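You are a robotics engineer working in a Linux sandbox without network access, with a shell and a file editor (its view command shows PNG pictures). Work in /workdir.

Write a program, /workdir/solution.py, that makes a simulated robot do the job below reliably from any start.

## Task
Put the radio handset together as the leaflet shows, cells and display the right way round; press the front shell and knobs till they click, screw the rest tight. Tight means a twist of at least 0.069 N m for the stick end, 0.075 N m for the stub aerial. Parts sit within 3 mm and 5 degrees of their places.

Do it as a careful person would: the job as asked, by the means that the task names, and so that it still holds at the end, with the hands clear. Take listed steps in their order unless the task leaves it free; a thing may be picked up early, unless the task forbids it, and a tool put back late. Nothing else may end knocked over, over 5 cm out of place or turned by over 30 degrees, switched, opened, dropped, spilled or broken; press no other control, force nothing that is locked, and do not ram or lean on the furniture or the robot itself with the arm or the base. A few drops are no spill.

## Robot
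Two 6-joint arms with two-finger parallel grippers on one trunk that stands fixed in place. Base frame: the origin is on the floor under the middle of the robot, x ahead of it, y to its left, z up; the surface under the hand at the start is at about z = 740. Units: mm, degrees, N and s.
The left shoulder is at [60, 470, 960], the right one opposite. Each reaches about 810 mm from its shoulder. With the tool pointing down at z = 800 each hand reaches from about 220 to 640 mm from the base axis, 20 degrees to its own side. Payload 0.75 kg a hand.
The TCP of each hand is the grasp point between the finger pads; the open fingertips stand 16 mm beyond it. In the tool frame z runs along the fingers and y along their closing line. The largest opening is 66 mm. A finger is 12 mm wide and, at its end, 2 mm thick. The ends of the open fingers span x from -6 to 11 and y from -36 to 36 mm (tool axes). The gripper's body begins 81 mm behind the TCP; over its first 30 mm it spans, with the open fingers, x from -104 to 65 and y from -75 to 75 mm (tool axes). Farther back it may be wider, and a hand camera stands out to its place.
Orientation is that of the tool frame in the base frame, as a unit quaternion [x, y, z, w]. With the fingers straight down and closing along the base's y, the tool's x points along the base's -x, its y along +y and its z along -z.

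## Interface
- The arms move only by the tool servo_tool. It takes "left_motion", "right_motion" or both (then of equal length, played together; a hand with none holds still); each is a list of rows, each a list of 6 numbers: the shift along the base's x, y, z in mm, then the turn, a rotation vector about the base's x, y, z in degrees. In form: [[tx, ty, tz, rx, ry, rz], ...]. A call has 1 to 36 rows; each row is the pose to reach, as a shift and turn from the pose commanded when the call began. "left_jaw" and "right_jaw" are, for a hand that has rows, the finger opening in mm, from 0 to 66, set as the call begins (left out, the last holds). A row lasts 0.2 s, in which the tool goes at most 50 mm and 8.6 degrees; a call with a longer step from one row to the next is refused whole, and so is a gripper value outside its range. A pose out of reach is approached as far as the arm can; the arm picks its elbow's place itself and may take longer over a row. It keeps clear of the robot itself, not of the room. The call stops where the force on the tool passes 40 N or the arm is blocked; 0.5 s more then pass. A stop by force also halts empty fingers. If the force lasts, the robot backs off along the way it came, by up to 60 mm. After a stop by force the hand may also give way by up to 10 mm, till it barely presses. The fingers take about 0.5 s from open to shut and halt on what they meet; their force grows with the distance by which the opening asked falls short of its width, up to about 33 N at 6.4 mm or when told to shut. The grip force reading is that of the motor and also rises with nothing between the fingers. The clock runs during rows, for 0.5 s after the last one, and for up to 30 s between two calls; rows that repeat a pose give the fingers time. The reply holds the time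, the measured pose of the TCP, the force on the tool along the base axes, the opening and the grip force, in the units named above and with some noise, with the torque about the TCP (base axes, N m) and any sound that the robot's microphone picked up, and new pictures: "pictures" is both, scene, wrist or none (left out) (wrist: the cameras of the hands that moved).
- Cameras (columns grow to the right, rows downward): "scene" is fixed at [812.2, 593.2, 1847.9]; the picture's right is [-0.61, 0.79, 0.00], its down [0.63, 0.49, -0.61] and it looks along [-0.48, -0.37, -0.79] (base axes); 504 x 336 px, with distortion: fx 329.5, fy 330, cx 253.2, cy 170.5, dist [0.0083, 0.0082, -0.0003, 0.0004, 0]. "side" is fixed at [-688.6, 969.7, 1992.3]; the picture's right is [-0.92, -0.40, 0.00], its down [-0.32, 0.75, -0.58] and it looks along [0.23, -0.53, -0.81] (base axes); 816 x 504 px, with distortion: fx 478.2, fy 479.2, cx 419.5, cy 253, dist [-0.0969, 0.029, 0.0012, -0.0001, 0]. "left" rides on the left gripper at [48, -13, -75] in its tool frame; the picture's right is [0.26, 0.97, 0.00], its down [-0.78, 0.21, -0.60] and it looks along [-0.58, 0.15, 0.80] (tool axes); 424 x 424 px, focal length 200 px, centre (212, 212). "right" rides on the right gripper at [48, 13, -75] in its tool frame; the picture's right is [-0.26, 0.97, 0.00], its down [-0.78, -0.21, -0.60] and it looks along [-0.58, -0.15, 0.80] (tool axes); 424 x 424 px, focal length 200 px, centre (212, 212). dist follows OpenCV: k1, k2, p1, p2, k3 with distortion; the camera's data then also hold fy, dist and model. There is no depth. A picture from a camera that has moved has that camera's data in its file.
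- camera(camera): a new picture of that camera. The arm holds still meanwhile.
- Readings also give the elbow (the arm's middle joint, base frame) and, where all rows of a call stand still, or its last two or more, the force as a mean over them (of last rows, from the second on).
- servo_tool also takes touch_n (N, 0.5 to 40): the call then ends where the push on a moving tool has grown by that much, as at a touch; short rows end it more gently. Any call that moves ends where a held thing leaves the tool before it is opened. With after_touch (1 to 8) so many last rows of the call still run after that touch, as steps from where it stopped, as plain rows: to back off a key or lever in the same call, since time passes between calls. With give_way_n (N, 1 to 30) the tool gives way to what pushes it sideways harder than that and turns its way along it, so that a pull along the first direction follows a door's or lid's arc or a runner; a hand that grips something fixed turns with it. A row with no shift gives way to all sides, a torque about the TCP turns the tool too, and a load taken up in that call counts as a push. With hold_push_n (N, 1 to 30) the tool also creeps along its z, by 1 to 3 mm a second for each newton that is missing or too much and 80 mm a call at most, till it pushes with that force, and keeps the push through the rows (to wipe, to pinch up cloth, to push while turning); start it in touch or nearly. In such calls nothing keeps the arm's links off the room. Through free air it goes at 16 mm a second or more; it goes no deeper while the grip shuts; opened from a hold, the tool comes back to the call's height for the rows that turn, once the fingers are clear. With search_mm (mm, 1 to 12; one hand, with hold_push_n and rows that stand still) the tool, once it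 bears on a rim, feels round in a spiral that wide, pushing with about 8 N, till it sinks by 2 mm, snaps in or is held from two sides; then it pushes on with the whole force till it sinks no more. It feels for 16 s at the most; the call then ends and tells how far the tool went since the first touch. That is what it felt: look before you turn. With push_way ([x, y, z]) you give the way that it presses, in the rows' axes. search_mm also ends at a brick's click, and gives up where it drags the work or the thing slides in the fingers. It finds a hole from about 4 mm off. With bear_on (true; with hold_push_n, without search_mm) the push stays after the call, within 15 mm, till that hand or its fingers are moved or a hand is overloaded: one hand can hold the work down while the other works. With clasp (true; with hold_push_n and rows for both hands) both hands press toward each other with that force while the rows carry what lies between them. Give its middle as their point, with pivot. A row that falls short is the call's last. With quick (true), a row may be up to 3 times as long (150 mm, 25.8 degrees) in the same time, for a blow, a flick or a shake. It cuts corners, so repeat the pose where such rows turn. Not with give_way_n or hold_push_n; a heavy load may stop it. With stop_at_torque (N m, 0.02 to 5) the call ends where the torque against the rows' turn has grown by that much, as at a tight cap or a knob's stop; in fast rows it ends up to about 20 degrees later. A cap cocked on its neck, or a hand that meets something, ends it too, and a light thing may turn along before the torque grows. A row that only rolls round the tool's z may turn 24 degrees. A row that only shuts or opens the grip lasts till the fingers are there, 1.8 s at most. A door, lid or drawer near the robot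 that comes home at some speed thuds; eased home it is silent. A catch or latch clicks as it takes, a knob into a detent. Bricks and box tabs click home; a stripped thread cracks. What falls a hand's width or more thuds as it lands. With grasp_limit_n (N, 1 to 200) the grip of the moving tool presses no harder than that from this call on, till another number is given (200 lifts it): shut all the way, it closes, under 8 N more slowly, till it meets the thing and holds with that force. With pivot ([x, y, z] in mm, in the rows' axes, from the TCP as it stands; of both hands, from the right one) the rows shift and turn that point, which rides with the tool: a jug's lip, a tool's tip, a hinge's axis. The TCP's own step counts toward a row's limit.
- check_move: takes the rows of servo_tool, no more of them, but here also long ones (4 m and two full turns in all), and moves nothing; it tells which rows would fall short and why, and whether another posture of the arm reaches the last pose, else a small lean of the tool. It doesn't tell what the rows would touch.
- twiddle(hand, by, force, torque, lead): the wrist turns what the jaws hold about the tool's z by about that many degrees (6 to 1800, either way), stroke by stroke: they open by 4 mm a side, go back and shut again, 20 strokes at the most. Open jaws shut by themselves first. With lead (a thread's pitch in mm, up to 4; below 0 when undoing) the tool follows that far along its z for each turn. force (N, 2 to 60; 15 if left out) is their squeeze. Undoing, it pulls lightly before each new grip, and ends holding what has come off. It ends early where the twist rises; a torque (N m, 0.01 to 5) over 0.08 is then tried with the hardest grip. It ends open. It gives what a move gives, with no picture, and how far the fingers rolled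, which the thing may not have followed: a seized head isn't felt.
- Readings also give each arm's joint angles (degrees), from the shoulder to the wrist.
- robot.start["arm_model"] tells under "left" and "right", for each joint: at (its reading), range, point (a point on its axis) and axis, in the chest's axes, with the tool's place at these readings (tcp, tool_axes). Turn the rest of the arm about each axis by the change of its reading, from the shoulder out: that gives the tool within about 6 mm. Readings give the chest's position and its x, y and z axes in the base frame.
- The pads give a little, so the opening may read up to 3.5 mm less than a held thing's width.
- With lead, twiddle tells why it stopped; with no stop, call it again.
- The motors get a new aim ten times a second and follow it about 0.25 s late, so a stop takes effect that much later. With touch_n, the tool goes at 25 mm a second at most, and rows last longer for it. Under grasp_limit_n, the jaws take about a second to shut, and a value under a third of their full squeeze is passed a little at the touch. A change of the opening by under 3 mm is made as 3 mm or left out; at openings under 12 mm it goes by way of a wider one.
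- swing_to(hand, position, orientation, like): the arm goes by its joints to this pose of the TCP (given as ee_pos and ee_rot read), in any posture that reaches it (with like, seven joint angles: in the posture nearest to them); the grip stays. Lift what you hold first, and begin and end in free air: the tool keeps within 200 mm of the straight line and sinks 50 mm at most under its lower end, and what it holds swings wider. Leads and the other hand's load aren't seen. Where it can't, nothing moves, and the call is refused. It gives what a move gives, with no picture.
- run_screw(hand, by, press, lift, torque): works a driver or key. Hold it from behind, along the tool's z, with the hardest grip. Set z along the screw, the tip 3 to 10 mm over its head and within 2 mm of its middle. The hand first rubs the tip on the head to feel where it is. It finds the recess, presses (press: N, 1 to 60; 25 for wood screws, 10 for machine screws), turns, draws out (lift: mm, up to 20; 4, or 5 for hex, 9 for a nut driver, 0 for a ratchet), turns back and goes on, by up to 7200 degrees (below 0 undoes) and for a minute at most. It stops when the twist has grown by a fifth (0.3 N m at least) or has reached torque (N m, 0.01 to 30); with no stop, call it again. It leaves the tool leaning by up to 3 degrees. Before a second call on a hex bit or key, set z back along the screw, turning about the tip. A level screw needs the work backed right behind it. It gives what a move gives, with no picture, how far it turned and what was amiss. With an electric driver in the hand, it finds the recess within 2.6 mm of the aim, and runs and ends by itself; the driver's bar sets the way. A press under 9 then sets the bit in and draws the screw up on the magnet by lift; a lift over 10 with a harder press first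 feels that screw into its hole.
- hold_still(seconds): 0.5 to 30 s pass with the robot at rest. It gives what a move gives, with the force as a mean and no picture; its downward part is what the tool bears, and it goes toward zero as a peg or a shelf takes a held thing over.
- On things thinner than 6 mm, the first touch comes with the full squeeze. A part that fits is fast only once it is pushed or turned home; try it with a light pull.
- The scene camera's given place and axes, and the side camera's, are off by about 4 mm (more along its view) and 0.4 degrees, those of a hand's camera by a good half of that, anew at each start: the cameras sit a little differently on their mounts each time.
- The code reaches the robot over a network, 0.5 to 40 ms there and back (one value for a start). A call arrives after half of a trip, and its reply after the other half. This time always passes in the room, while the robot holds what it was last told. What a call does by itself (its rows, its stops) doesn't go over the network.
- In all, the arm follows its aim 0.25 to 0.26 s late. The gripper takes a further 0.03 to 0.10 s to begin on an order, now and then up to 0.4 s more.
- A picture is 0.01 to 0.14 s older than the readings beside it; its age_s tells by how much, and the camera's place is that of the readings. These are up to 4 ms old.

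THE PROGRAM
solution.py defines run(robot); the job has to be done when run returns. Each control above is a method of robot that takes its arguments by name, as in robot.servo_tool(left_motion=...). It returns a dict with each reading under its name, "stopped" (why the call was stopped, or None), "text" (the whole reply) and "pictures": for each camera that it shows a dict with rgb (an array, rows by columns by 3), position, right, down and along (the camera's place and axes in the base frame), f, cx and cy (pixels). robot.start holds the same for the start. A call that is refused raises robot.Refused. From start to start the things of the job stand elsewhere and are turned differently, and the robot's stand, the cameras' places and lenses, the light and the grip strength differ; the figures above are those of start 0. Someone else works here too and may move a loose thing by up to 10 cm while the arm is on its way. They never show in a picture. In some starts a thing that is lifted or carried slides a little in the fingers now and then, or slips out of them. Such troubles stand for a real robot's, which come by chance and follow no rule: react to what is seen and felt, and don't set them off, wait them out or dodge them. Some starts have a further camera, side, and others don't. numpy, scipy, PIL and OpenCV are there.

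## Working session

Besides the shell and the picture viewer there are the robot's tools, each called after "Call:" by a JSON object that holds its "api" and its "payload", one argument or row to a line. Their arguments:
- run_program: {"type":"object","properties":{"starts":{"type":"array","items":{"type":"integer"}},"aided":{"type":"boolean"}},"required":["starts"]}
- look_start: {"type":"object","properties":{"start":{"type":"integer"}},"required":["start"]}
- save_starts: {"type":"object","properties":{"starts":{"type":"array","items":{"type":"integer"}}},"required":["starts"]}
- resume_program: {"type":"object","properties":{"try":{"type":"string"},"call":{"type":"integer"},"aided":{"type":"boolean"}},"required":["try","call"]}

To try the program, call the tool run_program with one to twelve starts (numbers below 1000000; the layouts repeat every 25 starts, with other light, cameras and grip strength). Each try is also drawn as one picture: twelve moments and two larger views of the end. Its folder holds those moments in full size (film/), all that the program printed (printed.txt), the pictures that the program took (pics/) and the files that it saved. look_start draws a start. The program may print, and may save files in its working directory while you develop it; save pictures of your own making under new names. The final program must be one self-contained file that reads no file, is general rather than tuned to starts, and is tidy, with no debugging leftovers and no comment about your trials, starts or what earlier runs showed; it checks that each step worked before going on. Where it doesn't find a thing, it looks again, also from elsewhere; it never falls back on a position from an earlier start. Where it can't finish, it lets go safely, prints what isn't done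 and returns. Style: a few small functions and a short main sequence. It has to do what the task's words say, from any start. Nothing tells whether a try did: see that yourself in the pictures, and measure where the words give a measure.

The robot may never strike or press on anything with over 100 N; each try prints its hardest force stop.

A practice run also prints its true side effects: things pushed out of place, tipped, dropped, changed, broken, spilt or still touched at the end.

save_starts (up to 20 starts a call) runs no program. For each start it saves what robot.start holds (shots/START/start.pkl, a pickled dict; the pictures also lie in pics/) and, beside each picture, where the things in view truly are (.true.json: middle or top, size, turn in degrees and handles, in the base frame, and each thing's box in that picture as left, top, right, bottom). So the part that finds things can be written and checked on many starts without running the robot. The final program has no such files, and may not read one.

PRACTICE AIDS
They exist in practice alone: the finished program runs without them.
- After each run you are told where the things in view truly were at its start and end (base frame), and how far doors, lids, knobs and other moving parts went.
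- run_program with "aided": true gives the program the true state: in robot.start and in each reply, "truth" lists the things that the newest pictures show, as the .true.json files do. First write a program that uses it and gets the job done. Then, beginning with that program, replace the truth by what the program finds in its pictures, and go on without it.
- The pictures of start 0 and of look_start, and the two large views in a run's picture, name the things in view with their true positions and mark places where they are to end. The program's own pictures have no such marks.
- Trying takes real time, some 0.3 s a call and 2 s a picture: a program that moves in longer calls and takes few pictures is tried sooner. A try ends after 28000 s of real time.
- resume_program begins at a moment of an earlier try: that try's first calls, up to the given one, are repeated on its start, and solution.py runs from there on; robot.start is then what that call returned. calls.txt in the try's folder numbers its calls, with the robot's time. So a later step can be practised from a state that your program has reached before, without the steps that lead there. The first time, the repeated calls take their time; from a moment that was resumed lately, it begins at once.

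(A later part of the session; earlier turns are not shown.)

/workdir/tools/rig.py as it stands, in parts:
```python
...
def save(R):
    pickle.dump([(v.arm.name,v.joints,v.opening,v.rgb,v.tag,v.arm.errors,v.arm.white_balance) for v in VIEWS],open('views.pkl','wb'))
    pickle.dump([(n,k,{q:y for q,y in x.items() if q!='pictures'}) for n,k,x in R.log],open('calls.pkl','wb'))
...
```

Call:
{"api": "run_program", "payload": {
  "starts": [558,559,560,561,562,563,564,565,566,567,568,569]
}}

```text
start 558: the program ran to its end; ended at 1946 s after 1007 calls; force stops 0; side effects: none; picture: runs/047_start558/film.png
truly, at the start (base frame, mm): handset cell middle [339.0, 192.0, 763.0], turned -12.0 degrees; handset cell middle [315.0, 28.0, 763.0], turned -166.0 degrees; radio module middle [529.0, -349.0, 763.0], turned 90.0 degrees; display unit middle [285.0, -54.0, 760.0], turned -21.0 degrees; toggle switch middle [591.0, -435.0, 778.0], turned -174.0 degrees; toggle switch middle [356.0, -193.0, 778.0], turned -107.0 degrees; toggle switch middle [287.0, -258.0, 764.0], turned -76.0 degrees; toggle switch middle [396.0, -397.0, 778.0], turned -27.0 degrees; potentiometer middle [422.0, -494.0, 760.0], turned 94.0 degrees; stick gimbal middle [626.0, -204.0, 775.0], turned 130.0 degrees; potentiometer middle [530.0, -481.0, 760.0], turned -72.0 degrees; stick gimbal middle [631.0, 35.0, 773.0], turned 13.0 degrees; trim knob middle [369.0, -354.0, 761.0], turned 55.0 degrees; stick end middle [362.0, -56.0, 761.0], turned -171.0 degrees; trim knob middle [361.0, -444.0, 761.0], turned 75.0 degrees; stick end middle [400.0, 23.0, 761.0], turned -137.0 degrees
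truly, at the end (base frame, mm): handset cell middle [387.0, 425.0, 753.0], turned -104.0 degrees; handset cell middle [364.0, 334.0, 753.0], turned -104.0 degrees; radio module middle [441.0, 363.0, 753.0], turned -104.0 degrees; display unit middle [406.0, 372.0, 757.0], turned -104.0 degrees; toggle switch middle [490.0, 427.0, 768.0], turned 166.0 degrees; toggle switch middle [484.0, 403.0, 768.0], turned -14.0 degrees; toggle switch middle [459.0, 307.0, 768.0], turned 166.0 degrees; toggle switch middle [453.0, 283.0, 768.0], turned -104.0 degrees; potentiometer middle [477.0, 376.0, 764.0], turned -105.0 degrees; stick gimbal middle [440.0, 417.0, 769.0], turned 166.0 degrees; stick gimbal middle [414.0, 316.0, 769.0], turned -15.0 degrees; trim knob middle [477.0, 376.0, 783.0], turned -94.0 degrees; trim knob middle [466.0, 334.0, 783.0], turned 145.0 degrees; stick end middle [440.0, 417.0, 795.0], turned -170.0 degrees; handset front shell middle [419.0, 368.0, 771.0], turned -104.0 degrees; stub aerial middle [503.0, 347.0, 809.0], turned -49.0 degrees
display: it is not in its seat
stick end: it is not where it was
The handset is put together.

start 559: the program ran to its end; ended at 2234 s after 1168 calls; force stops 0; side effects: none; picture: runs/047_start559/film.png
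truly, at the start (base frame, mm): handset cell middle [379.0, 172.0, 749.0], turned -91.0 degrees; handset cell middle [465.0, 103.0, 763.0], turned 90.0 degrees; radio module middle [412.0, -221.0, 763.0], turned 12.0 degrees; display unit middle [394.0, -135.0, 762.0], turned -47.0 degrees; toggle switch middle [509.0, -392.0, 778.0], turned -37.0 degrees; toggle switch middle [597.0, 51.0, 778.0], turned -51.0 degrees; toggle switch middle [715.0, -408.0, 764.0], turned 76.0 degrees; toggle switch middle [616.0, -420.0, 764.0], turned -121.0 degrees; potentiometer middle [451.0, 23.0, 774.0], turned 37.0 degrees; stick gimbal middle [699.0, -238.0, 779.0], turned 41.0 degrees; potentiometer middle [474.0, -425.0, 760.0], turned 119.0 degrees; stick gimbal middle [748.0, -351.0, 765.0], turned -59.0 degrees; trim knob middle [459.0, -343.0, 761.0], turned -28.0 degrees; stick end middle [570.0, 94.0, 761.0], turned -128.0 degrees; trim knob middle [447.0, -387.0, 761.0], turned -48.0 degrees; stick end middle [415.0, 68.0, 761.0], turned 140.0 degrees
truly, at the end (base frame, mm): handset cell middle [408.0, 494.0, 753.0], turned -95.0 degrees; handset cell middle [399.0, 401.0, 753.0], turned -95.0 degrees; radio module middle [470.0, 441.0, 753.0], turned -95.0 degrees; display unit middle [434.0, 445.0, 757.0], turned -95.0 degrees; toggle switch middle [509.0, 512.0, 768.0], turned -95.0 degrees; toggle switch middle [506.0, 488.0, 768.0], turned 175.0 degrees; toggle switch middle [498.0, 389.0, 768.0], turned 175.0 degrees; toggle switch middle [496.0, 365.0, 768.0], turned 85.0 degrees; potentiometer middle [504.0, 460.0, 764.0], turned 175.0 degrees; stick gimbal middle [461.0, 494.0, 769.0], turned 85.0 degrees; potentiometer middle [500.0, 416.0, 764.0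], turned -5.0 degrees; stick gimbal middle [452.0, 391.0, 769.0], turned -95.0 degrees; trim knob middle [500.0, 416.0, 783.0], turned -34.0 degrees; stick end middle [452.0, 391.0, 795.0], turned -10.0 degrees; trim knob middle [504.0, 460.0, 783.0], turned 119.0 degrees; stick end middle [461.0, 494.0, 795.0], turned -141.0 degrees
radio module: something is in the way
radio module: something is in the way
cell: stopped in row 9 (left hand): the held thing left the tool
cell: stopped in row 11 (left hand): the held thing left the tool
The handset is put together.

start 560: the program ran to its end; ended at 1868 s after 982 calls; force stops 0; side effects: none; picture: runs/047_start560/film.png
truly, at the start (base frame, mm): handset cell middle [317.0, 181.0, 749.0], turned -111.0 degrees; handset cell middle [443.0, 72.0, 763.0], turned -165.0 degrees; radio module middle [539.0, -229.0, 763.0], turned -172.0 degrees; display unit middle [608.0, -413.0, 761.0], turned 138.0 degrees; toggle switch middle [347.0, -140.0, 764.0], turned -61.0 degrees; toggle switch middle [407.0, -407.0, 764.0], turned -127.0 degrees; toggle switch middle [375.0, -244.0, 778.0], turned 89.0 degrees; toggle switch middle [325.0, -283.0, 764.0], turned -49.0 degrees; potentiometer middle [330.0, -49.0, 760.0], turned 34.0 degrees; stick gimbal middle [688.0, -375.0, 772.0], turned -11.0 degrees; potentiometer middle [552.0, -425.0, 747.0], turned -101.0 degrees; stick gimbal middle [675.0, -59.0, 774.0], turned 179.0 degrees; trim knob middle [439.0, -242.0, 761.0], turned 7.0 degrees; stick end middle [333.0, 58.0, 747.0], turned -147.0 degrees; trim knob middle [422.0, -341.0, 761.0], turned -69.0 degrees; stick end middle [475.0, -419.0, 747.0], turned -164.0 degrees
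truly, at the end (base frame, mm): handset cell middle [373.0, 411.0, 753.0], turned -97.0 degrees; handset cell middle [385.0, 504.0, 753.0], turned -97.0 degrees; radio module middle [446.0, 450.0, 753.0], turned 83.0 degrees; display unit middle [410.0, 454.0, 757.0], turned -97.0 degrees; toggle switch middle [486.0, 519.0, 768.0], turned 173.0 degrees; toggle switch middle [483.0, 495.0, 768.0], turned 83.0 degrees; toggle switch middle [471.0, 396.0, 768.0], turned 173.0 degrees; toggle switch middle [468.0, 372.0, 768.0], turned 173.0 degrees; potentiometer middle [474.0, 424.0, 764.0], turned -97.0 degrees; stick gimbal middle [438.0, 503.0, 769.0], turned 83.0 degrees; potentiometer middle [480.0, 468.0, 764.0], turned -97.0 degrees; stick gimbal middle [425.0, 400.0, 769.0], turned 83.0 degrees; trim knob middle [474.0, 424.0, 783.0], turned 90.0 degrees; trim knob middle [480.0, 468.0, 783.0], turned 124.0 degrees; stick end middle [438.0, 503.0, 796.0], turned -166.0 degrees; handset front shell middle [423.0, 452.0, 771.0], turned -97.0 degrees
display: stopped in row 23 (right hand): the held thing left the tool
The handset is put together.

start 561: the program ran to its end; ended at 1900 s after 943 calls; force stops 0; side effects: none; picture: runs/047_start561/film.png
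truly, at the start (base frame, mm): handset cell middle [459.0, 284.0, 756.0], turned 117.0 degrees; handset cell middle [390.0, 131.0, 763.0], turned 113.0 degrees; radio module middle [458.0, -358.0, 763.0], turned -28.0 degrees; display unit middle [547.0, -445.0, 753.0], turned 75.0 degrees; toggle switch middle [346.0, -383.0, 764.0], turned -138.0 degrees; toggle switch middle [364.0, -148.0, 778.0], turned -167.0 degrees; toggle switch middle [425.0, -421.0, 764.0], turned -42.0 degrees; toggle switch middle [409.0, -184.0, 778.0], turned 149.0 degrees; potentiometer middle [465.0, -293.0, 774.0], turned -138.0 degrees; stick gimbal middle [679.0, -176.0, 774.0], turned 130.0 degrees; potentiometer middle [688.0, -393.0, 760.0], turned -61.0 degrees; stick gimbal middle [694.0, -340.0, 765.0], turned -12.0 degrees; trim knob middle [420.0, -276.0, 761.0], turned -10.0 degrees; stick end middle [370.0, 239.0, 761.0], turned -38.0 degrees; trim knob middle [410.0, -356.0, 761.0], turned -90.0 degrees; stick end middle [332.0, -37.0, 747.0], turned 171.0 degrees
truly, at the end (base frame, mm): handset cell middle [389.0, 480.0, 753.0], turned -91.0 degrees; handset cell middle [386.0, 386.0, 753.0], turned -92.0 degrees; radio module middle [455.0, 431.0, 753.0], turned -91.0 degrees; display unit middle [419.0, 432.0, 757.0], turned -92.0 degrees; toggle switch middle [489.0, 504.0, 768.0], turned 179.0 degrees; toggle switch middle [488.0, 480.0, 768.0], turned -92.0 degrees; toggle switch middle [485.0, 380.0, 768.0], turned 178.0 degrees; toggle switch middle [485.0, 356.0, 768.0], turned -2.0 degrees; potentiometer middle [487.0, 452.0, 764.0], turned 178.0 degrees; stick gimbal middle [442.0, 483.0, 769.0], turned 178.0 degrees; potentiometer middle [486.0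, 408.0, 764.0], turned 178.0 degrees; stick gimbal middle [439.0, 379.0, 769.0], turned -92.0 degrees; trim knob middle [487.0, 452.0, 783.0], turned 41.0 degrees; stick end middle [442.0, 483.0, 795.0], turned -139.0 degrees; trim knob middle [486.0, 408.0, 783.0], turned -97.0 degrees; stick end middle [439.0, 379.0, 795.0], turned 2.0 degrees
cell: it is not where it was
knob: it is not where it was
The handset is put together.

start 562: the program ran to its end; ended at 1787 s after 956 calls; force stops 0; side effects: none; picture: runs/047_start562/film.png
truly, at the start (base frame, mm): handset cell middle [316.0, 334.0, 763.0], turned -156.0 degrees; handset cell middle [327.0, 235.0, 763.0], turned 28.0 degrees; radio module middle [321.0, -223.0, 763.0], turned -62.0 degrees; display unit middle [336.0, -93.0, 767.0], turned 17.0 degrees; toggle switch middle [511.0, -101.0, 778.0], turned 141.0 degrees; toggle switch middle [634.0, -292.0, 764.0], turned -25.0 degrees; toggle switch middle [287.0, -118.0, 764.0], turned -137.0 degrees; toggle switch middle [594.0, -308.0, 764.0], turned 0.0 degrees; potentiometer middle [326.0, -313.0, 760.0], turned -94.0 degrees; stick gimbal middle [600.0, 16.0, 779.0], turned 156.0 degrees; potentiometer middle [507.0, -137.0, 774.0], turned -1.0 degrees; stick gimbal middle [629.0, 151.0, 773.0], turned 98.0 degrees; trim knob middle [360.0, -209.0, 761.0], turned -90.0 degrees; stick end middle [460.0, -130.0, 761.0], turned 15.0 degrees; trim knob middle [379.0, -288.0, 761.0], turned 71.0 degrees; stick end middle [278.0, -67.0, 747.0], turned -108.0 degrees
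truly, at the end (base frame, mm): handset cell middle [426.0, 576.0, 753.0], turned -169.0 degrees; handset cell middle [334.0, 557.0, 753.0], turned -168.0 degrees; radio module middle [393.0, 501.0, 753.0], turned 12.0 degrees; display unit middle [386.0, 536.0, 757.0], turned -168.0 degrees; toggle switch middle [473.0, 485.0, 768.0], turned 102.0 degrees; toggle switch middle [449.0, 480.0, 768.0], turned -78.0 degrees; toggle switch middle [351.0, 459.0, 768.0], turned -168.0 degrees; toggle switch middle [328.0, 455.0, 768.0], turned -78.0 degrees; potentiometer middle [378.0, 465.0, 764.0], turned -78.0 degrees; stick gimbal middle [442.0, 525.0, 769.0], turned -78.0 degrees; potentiometer middle [421.0, 474.0, 764.0], turned 102.0 degrees; stick gimbal middle [340.0, 504.0, 769.0], turned 102.0 degrees; trim knob middle [421.0, 474.0, 783.0], turned 169.0 degrees; stick end middle [340.0, 504.0, 795.0], turned -162.0 degrees; trim knob middle [378.0, 465.0, 783.0], turned 99.0 degrees; stick end middle [442.0, 525.0, 796.0], turned -71.0 degrees
blue gimbal: it is not where it was
The handset is put together.

start 563: the program ran to its end; ended at 1851 s after 968 calls; force stops 0; side effects: none; picture: runs/047_start563/film.png
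truly, at the start (base frame, mm): handset cell middle [393.0, 309.0, 763.0], turned 9.0 degrees; handset cell middle [369.0, 167.0, 763.0], turned 47.0 degrees; radio module middle [634.0, -309.0, 757.0], turned 104.0 degrees; display unit middle [393.0, 76.0, 767.0], turned -4.0 degrees; toggle switch middle [383.0, -292.0, 778.0], turned 3.0 degrees; toggle switch middle [519.0, -192.0, 778.0], turned -155.0 degrees; toggle switch middle [345.0, 34.0, 747.0], turned -129.0 degrees; toggle switch middle [346.0, -205.0, 764.0], turned 120.0 degrees; potentiometer middle [490.0, 182.0, 774.0], turned 170.0 degrees; stick gimbal middle [630.0, -201.0, 779.0], turned -79.0 degrees; potentiometer middle [459.0, -188.0, 774.0], turned -160.0 degrees; stick gimbal middle [625.0, -107.0, 779.0], turned 129.0 degrees; trim knob middle [410.0, -209.0, 761.0], turned -90.0 degrees; stick end middle [402.0, -53.0, 761.0], turned 151.0 degrees; trim knob middle [410.0, -256.0, 761.0], turned -90.0 degrees; stick end middle [541.0, -117.0, 761.0], turned -149.0 degrees
truly, at the end (base frame, mm): handset cell middle [443.0, 446.0, 753.0], turned 32.0 degrees; handset cell middle [524.0, 495.0, 753.0], turned 31.0 degrees; radio module middle [448.0, 528.0, 753.0], turned 31.0 degrees; display unit middle [467.0, 497.0, 757.0], turned 31.0 degrees; toggle switch middle [368.0, 517.0, 768.0], turned 121.0 degrees; toggle switch middle [389.0, 529.0, 768.0], turned 31.0 degrees; toggle switch middle [474.0, 581.0, 768.0], turned 31.0 degrees; toggle switch middle [495.0, 594.0, 768.0], turned 121.0 degrees; potentiometer middle [450.0, 567.0, 764.0], turned -148.0 degrees; stick gimbal middle [411.0, 489.0, 769.0], turned 121.0 degrees; potentiometer middle [413.0, 544.0, 764.0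], turned 121.0 degrees; stick gimbal middle [500.0, 543.0, 769.0], turned 121.0 degrees; trim knob middle [413.0, 544.0, 783.0], turned 70.0 degrees; stick end middle [500.0, 543.0, 795.0], turned 149.0 degrees; trim knob middle [450.0, 567.0, 783.0], turned 34.0 degrees; stick end middle [411.0, 489.0, 796.0], turned -124.0 degrees
The handset is put together.

start 564: the program ran to its end; ended at 1869 s after 955 calls; force stops 0; side effects: none; picture: runs/047_start564/film.png
truly, at the start (base frame, mm): handset cell middle [428.0, 335.0, 749.0], turned 47.0 degrees; handset cell middle [365.0, 153.0, 763.0], turned 90.0 degrees; radio module middle [351.0, -104.0, 763.0], turned 153.0 degrees; display unit middle [299.0, -381.0, 753.0], turned -178.0 degrees; toggle switch middle [324.0, -235.0, 778.0], turned -81.0 degrees; toggle switch middle [324.0, -304.0, 778.0], turned 168.0 degrees; toggle switch middle [368.0, -212.0, 778.0], turned -41.0 degrees; toggle switch middle [409.0, -355.0, 764.0], turned 108.0 degrees; potentiometer middle [316.0, 4.0, 774.0], turned 25.0 degrees; stick gimbal middle [597.0, -182.0, 779.0], turned 18.0 degrees; potentiometer middle [289.0, -133.0, 760.0], turned -57.0 degrees; stick gimbal middle [645.0, -289.0, 772.0], turned -43.0 degrees; trim knob middle [356.0, -168.0, 761.0], turned -36.0 degrees; stick end middle [273.0, -198.0, 747.0], turned 119.0 degrees; trim knob middle [360.0, -306.0, 761.0], turned -90.0 degrees; stick end middle [288.0, -90.0, 747.0], turned -162.0 degrees
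truly, at the end (base frame, mm): handset cell middle [367.0, 532.0, 753.0], turned 174.0 degrees; handset cell middle [460.0, 522.0, 753.0], turned 174.0 degrees; radio module middle [406.0, 461.0, 753.0], turned 174.0 degrees; display unit middle [410.0, 496.0, 757.0], turned 174.0 degrees; toggle switch middle [477.0, 421.0, 768.0], turned 84.0 degrees; toggle switch middle [453.0, 424.0, 768.0], turned 174.0 degrees; toggle switch middle [353.0, 434.0, 768.0], turned 84.0 degrees; toggle switch middle [329.0, 437.0, 768.0], turned 84.0 degrees; potentiometer middle [425.0, 426.0, 764.0], turned -96.0 degrees; stick gimbal middle [459.0, 469.0, 769.0], turned -6.0 degrees; potentiometer middle [381.0, 431.0, 764.0], turned -6.0 degrees; stick gimbal middle [356.0, 480.0, 769.0], turned -6.0 degrees; trim knob middle [425.0, 426.0, 783.0], turned 69.0 degrees; stick end middle [459.0, 469.0, 795.0], turned 101.0 degrees; trim knob middle [381.0, 431.0, 783.0], turned -163.0 degrees; handset front shell middle [409.0, 483.0, 771.0], turned 174.0 degrees
white toggle: it is not in its seat
blue gimbal: the handset is not where it was
The handset is put together.

start 565: the program ran to its end; ended at 1789 s after 924 calls; force stops 0; side effects: none; picture: runs/047_start565/film.png
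truly, at the start (base frame, mm): handset cell middle [467.0, 281.0, 749.0], turned -18.0 degrees; handset cell middle [376.0, 103.0, 763.0], turned 103.0 degrees; radio module middle [468.0, -406.0, 758.0], turned 127.0 degrees; display unit middle [395.0, 15.0, 767.0], turned -63.0 degrees; toggle switch middle [571.0, -185.0, 778.0], turned -113.0 degrees; toggle switch middle [325.0, -231.0, 764.0], turned -34.0 degrees; toggle switch middle [608.0, -428.0, 764.0], turned 106.0 degrees; toggle switch middle [399.0, -422.0, 764.0], turned -84.0 degrees; potentiometer middle [387.0, -50.0, 774.0], turned -22.0 degrees; stick gimbal middle [681.0, -337.0, 773.0], turned 174.0 degrees; potentiometer middle [334.0, -187.0, 747.0], turned -4.0 degrees; stick gimbal middle [606.0, -267.0, 779.0], turned -2.0 degrees; trim knob middle [420.0, -304.0, 761.0], turned -122.0 degrees; stick end middle [499.0, -241.0, 761.0], turned 43.0 degrees; trim knob middle [410.0, -356.0, 761.0], turned -90.0 degrees; stick end middle [477.0, -329.0, 761.0], turned -63.0 degrees
truly, at the end (base frame, mm): handset cell middle [397.0, 481.0, 753.0], turned -89.0 degrees; radio module middle [465.0, 436.0, 753.0], turned -89.0 degrees; display unit middle [429.0, 435.0, 757.0], turned -89.0 degrees; toggle switch middle [496.0, 510.0, 768.0], turned -89.0 degrees; toggle switch middle [496.0, 486.0, 768.0], turned 91.0 degrees; toggle switch middle [498.0, 386.0, 768.0], turned 1.0 degrees; toggle switch middle [499.0, 362.0, 768.0], turned -89.0 degrees; potentiometer middle [497.0, 458.0, 764.0], turned -89.0 degrees; stick gimbal middle [450.0, 487.0, 769.0], turned -179.0 degrees; potentiometer middle [498.0, 415.0, 764.0], turned -179.0 degrees; stick gimbal middle [452.0, 384.0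, 769.0], turned 1.0 degrees; trim knob middle [498.0, 415.0, 783.0], turned -42.0 degrees; stick end middle [452.0, 384.0, 795.0], turned 6.0 degrees; trim knob middle [497.0, 458.0, 783.0], turned 114.0 degrees; stick end middle [450.0, 487.0, 795.0], turned -137.0 degrees; handset front shell middle [443.0, 435.0, 771.0], turned -89.0 degrees
stick end: the fingers are 17.3 mm apart
The handset is put together.

start 566: the program ran to its end; ended at 1936 s after 979 calls; force stops 0; side effects: none; picture: runs/047_start566/film.png
truly, at the start (base frame, mm): handset cell middle [430.0, 232.0, 749.0], turned -176.0 degrees; handset cell middle [338.0, 104.0, 749.0], turned 102.0 degrees; radio module middle [537.0, -275.0, 763.0], turned -66.0 degrees; display unit middle [347.0, -293.0, 762.0], turned 7.0 degrees; toggle switch middle [391.0, -192.0, 778.0], turned 151.0 degrees; toggle switch middle [410.0, -116.0, 778.0], turned -128.0 degrees; toggle switch middle [419.0, -460.0, 764.0], turned 106.0 degrees; toggle switch middle [363.0, -238.0, 778.0], turned 10.0 degrees; potentiometer middle [562.0, -234.0, 774.0], turned 10.0 degrees; stick gimbal middle [707.0, -417.0, 765.0], turned 102.0 degrees; potentiometer middle [514.0, -483.0, 760.0], turned -31.0 degrees; stick gimbal middle [674.0, -160.0, 775.0], turned -19.0 degrees; trim knob middle [410.0, -312.0, 761.0], turned 32.0 degrees; stick end middle [422.0, 9.0, 761.0], turned 10.0 degrees; trim knob middle [424.0, -373.0, 761.0], turned -123.0 degrees; stick end middle [345.0, -402.0, 747.0], turned -106.0 degrees
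truly, at the end (base frame, mm): handset cell middle [383.0, 324.0, 753.0], turned -89.0 degrees; handset cell middle [381.0, 417.0, 753.0], turned -89.0 degrees; radio module middle [449.0, 372.0, 753.0], turned 91.0 degrees; toggle switch middle [479.0, 446.0, 768.0], turned 91.0 degrees; toggle switch middle [480.0, 423.0, 768.0], turned -89.0 degrees; toggle switch middle [482.0, 323.0, 768.0], turned 1.0 degrees; toggle switch middle [483.0, 299.0, 768.0], turned -89.0 degrees; potentiometer middle [480.0, 394.0, 764.0], turned -179.0 degrees; stick gimbal middle [434.0, 423.0, 769.0], turned -179.0 degrees; potentiometer middle [481.0, 351.0, 764.0], turned 1.0 degrees; stick gimbal middle [436.0, 320.0, 769.0], turned 91.0 degrees; trim knob middle [481.0, 351.0, 783.0], turned -111.0 degrees; trim knob middle [480.0, 394.0, 783.0], turned 102.0 degrees; stick end middle [434.0, 423.0, 796.0], turned -5.0 degrees; handset front shell middle [427.0, 371.0, 771.0], turned -89.0 degrees; stub aerial middle [513.0, 373.0, 809.0], turned 56.0 degrees
The handset is put together.

start 567: the program ran to its end; ended at 1734 s after 904 calls; force stops 0; side effects: none; picture: runs/047_start567/film.png
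truly, at the start (base frame, mm): handset cell middle [391.0, 444.0, 749.0], turned 12.0 degrees; handset cell middle [365.0, 253.0, 763.0], turned 90.0 degrees; radio module middle [291.0, -73.0, 756.0], turned -51.0 degrees; display unit middle [477.0, -90.0, 767.0], turned 145.0 degrees; toggle switch middle [441.0, -270.0, 764.0], turned -160.0 degrees; toggle switch middle [518.0, -179.0, 778.0], turned -100.0 degrees; toggle switch middle [321.0, -32.0, 778.0], turned -13.0 degrees; toggle switch middle [355.0, 149.0, 778.0], turned -159.0 degrees; potentiometer middle [278.0, 118.0, 760.0], turned 167.0 degrees; stick gimbal middle [630.0, -159.0, 773.0], turned -7.0 degrees; potentiometer middle [292.0, -134.0, 760.0], turned -123.0 degrees; stick gimbal middle [626.0, 55.0, 774.0], turned -170.0 degrees; trim knob middle [359.0, -171.0, 761.0], turned -123.0 degrees; stick end middle [272.0, 347.0, 747.0], turned -153.0 degrees; trim knob middle [366.0, -296.0, 747.0], turned 61.0 degrees; stick end middle [298.0, 274.0, 747.0], turned 78.0 degrees
truly, at the end (base frame, mm): handset cell middle [455.0, 632.0, 753.0], turned 175.0 degrees; handset cell middle [361.0, 640.0, 753.0], turned 175.0 degrees; radio module middle [402.0, 569.0, 753.0], turned 175.0 degrees; display unit middle [405.0, 605.0, 757.0], turned 175.0 degrees; toggle switch middle [473.0, 532.0, 768.0], turned 85.0 degrees; toggle switch middle [449.0, 534.0, 768.0], turned 175.0 degrees; toggle switch middle [349.0, 542.0, 768.0], turned -95.0 degrees; toggle switch middle [326.0, 544.0, 768.0], turned 85.0 degrees; potentiometer middle [421.0, 535.0, 764.0], turned -95.0 degrees; stick gimbal middle [455.0, 579.0, 769.0], turned -5.0 degrees; potentiometer middle [377.0, 539.0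, 764.0], turned 175.0 degrees; stick gimbal middle [351.0, 588.0, 769.0], turned 175.0 degrees; trim knob middle [421.0, 535.0, 783.0], turned 145.0 degrees; stick end middle [455.0, 579.0, 795.0], turned -94.0 degrees; trim knob middle [377.0, 539.0, 783.0], turned -34.0 degrees; stick end middle [351.0, 588.0, 796.0], turned -58.0 degrees
The handset is put together.

start 568: the program ran to its end; ended at 1725 s after 892 calls; force stops 0; side effects: none; picture: runs/047_start568/film.png
truly, at the start (base frame, mm): handset cell middle [378.0, 296.0, 763.0], turned 163.0 degrees; handset cell middle [379.0, 226.0, 763.0], turned -72.0 degrees; radio module middle [530.0, -307.0, 757.0], turned -82.0 degrees; display unit middle [438.0, -104.0, 767.0], turned -99.0 degrees; toggle switch middle [582.0, -144.0, 778.0], turned -39.0 degrees; toggle switch middle [325.0, -151.0, 764.0], turned -81.0 degrees; toggle switch middle [325.0, -59.0, 764.0], turned -46.0 degrees; toggle switch middle [479.0, -198.0, 778.0], turned -62.0 degrees; potentiometer middle [338.0, 14.0, 760.0], turned 92.0 degrees; stick gimbal middle [658.0, -188.0, 779.0], turned 135.0 degrees; potentiometer middle [553.0, -347.0, 760.0], turned -55.0 degrees; stick gimbal middle [656.0, -67.0, 779.0], turned -4.0 degrees; trim knob middle [402.0, -248.0, 761.0], turned 34.0 degrees; stick end middle [333.0, 158.0, 747.0], turned -140.0 degrees; trim knob middle [395.0, -333.0, 747.0], turned -108.0 degrees; stick end middle [325.0, 206.0, 747.0], turned -142.0 degrees
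truly, at the end (base frame, mm): handset cell middle [390.0, 579.0, 753.0], turned -93.0 degrees; handset cell middle [385.0, 485.0, 753.0], turned -93.0 degrees; radio module middle [455.0, 529.0, 753.0], turned -93.0 degrees; display unit middle [419.0, 531.0, 757.0], turned -93.0 degrees; toggle switch middle [491.0, 601.0, 768.0], turned -93.0 degrees; toggle switch middle [490.0, 577.0, 768.0], turned -3.0 degrees; toggle switch middle [484.0, 477.0, 768.0], turned 177.0 degrees; toggle switch middle [482.0, 453.0, 768.0], turned 177.0 degrees; potentiometer middle [488.0, 549.0, 764.0], turned -93.0 degrees; stick gimbal middle [444.0, 582.0, 769.0], turned -93.0 degrees; potentiometer middle [486.0, 505.0, 764.0], turned 177.0 degrees; stick gimbal middle [438.0, 478.0, 769.0], turned 87.0 degrees; trim knob middle [488.0, 549.0, 783.0], turned 77.0 degrees; trim knob middle [486.0, 505.0, 783.0], turned -28.0 degrees; stick end middle [444.0, 582.0, 795.0], turned -151.0 degrees; handset front shell middle [433.0, 530.0, 771.0], turned -93.0 degrees
The handset is put together.

start 569: the program ran to its end; ended at 1978 s after 1025 calls; force stops 1, the hardest at 40 N; side effects: none; picture: runs/047_start569/film.png
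truly, at the start (base frame, mm): handset cell middle [460.0, 185.0, 763.0], turned 175.0 degrees; handset cell middle [390.0, 87.0, 749.0], turned 75.0 degrees; radio module middle [633.0, -477.0, 752.0], turned 140.0 degrees; display unit middle [595.0, -275.0, 767.0], turned 90.0 degrees; toggle switch middle [399.0, -64.0, 764.0], turned 56.0 degrees; toggle switch middle [431.0, -217.0, 778.0], turned -145.0 degrees; toggle switch middle [386.0, -290.0, 764.0], turned -111.0 degrees; toggle switch middle [694.0, -473.0, 764.0], turned 13.0 degrees; potentiometer middle [509.0, -311.0, 774.0], turned 176.0 degrees; stick gimbal middle [676.0, -394.0, 779.0], turned 106.0 degrees; potentiometer middle [545.0, -267.0, 774.0], turned 162.0 degrees; stick gimbal middle [687.0, -301.0, 779.0], turned 11.0 degrees; trim knob middle [460.0, -359.0, 761.0], turned -90.0 degrees; stick end middle [504.0, 140.0, 761.0], turned 58.0 degrees; trim knob middle [427.0, -465.0, 748.0], turned 4.0 degrees; stick end middle [434.0, -3.0, 761.0], turned 13.0 degrees
truly, at the end (base frame, mm): handset cell middle [424.0, 386.0, 753.0], turned -91.0 degrees; handset cell middle [423.0, 292.0, 753.0], turned -90.0 degrees; radio module middle [491.0, 339.0, 753.0], turned -91.0 degrees; display unit middle [455.0, 339.0, 757.0], turned -91.0 degrees; toggle switch middle [524.0, 412.0, 768.0], turned 179.0 degrees; toggle switch middle [523.0, 388.0, 768.0], turned 179.0 degrees; toggle switch middle [522.0, 288.0, 768.0], turned 89.0 degrees; toggle switch middle [522.0, 264.0, 768.0], turned -91.0 degrees; potentiometer middle [523.0, 316.0, 764.0], turned 89.0 degrees; stick gimbal middle [477.0, 391.0, 769.0], turned -91.0 degrees; potentiometer middle [523.0, 360.0, 764.0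], turned -91.0 degrees; stick gimbal middle [476.0, 287.0, 769.0], turned -91.0 degrees; trim knob middle [523.0, 316.0, 783.0], turned -73.0 degrees; stick end middle [476.0, 287.0, 795.0], turned 16.0 degrees; trim knob middle [523.0, 360.0, 783.0], turned 144.0 degrees; stick end middle [477.0, 391.0, 796.0], turned 39.0 degrees
red gimbal: stopped in row 1 (left hand): the force on the tool passed its limit at 40 N (the readings are from after the stop)
The handset is put together.
```

```bash
cd /workdir && cat > tools/ends.py <<'E'
import sys,glob
from PIL import Image, ImageDraw
ds=sorted(glob.glob(f'/workdir/runs/{sys.argv[1]}_start*'))
W=Image.new('RGB',(424*4,424*((len(ds)+3)//4)))
for i,d in enumerate(ds):
    f=max(glob.glob(d+'/pics/*_left.png'),key=lambda f:int(f.split('/')[-1].split('_')[0]))
    im=Image.open(f).convert('RGB'); ImageDraw.Draw(im).text((5,5),d.split('start')[1],fill='red'); W.paste(im,(424*(i%4),424*(i//4)))
W.save('/workdir/pics/ends.png')
E
python tools/ends.py 047
```

```text
(no output)
```

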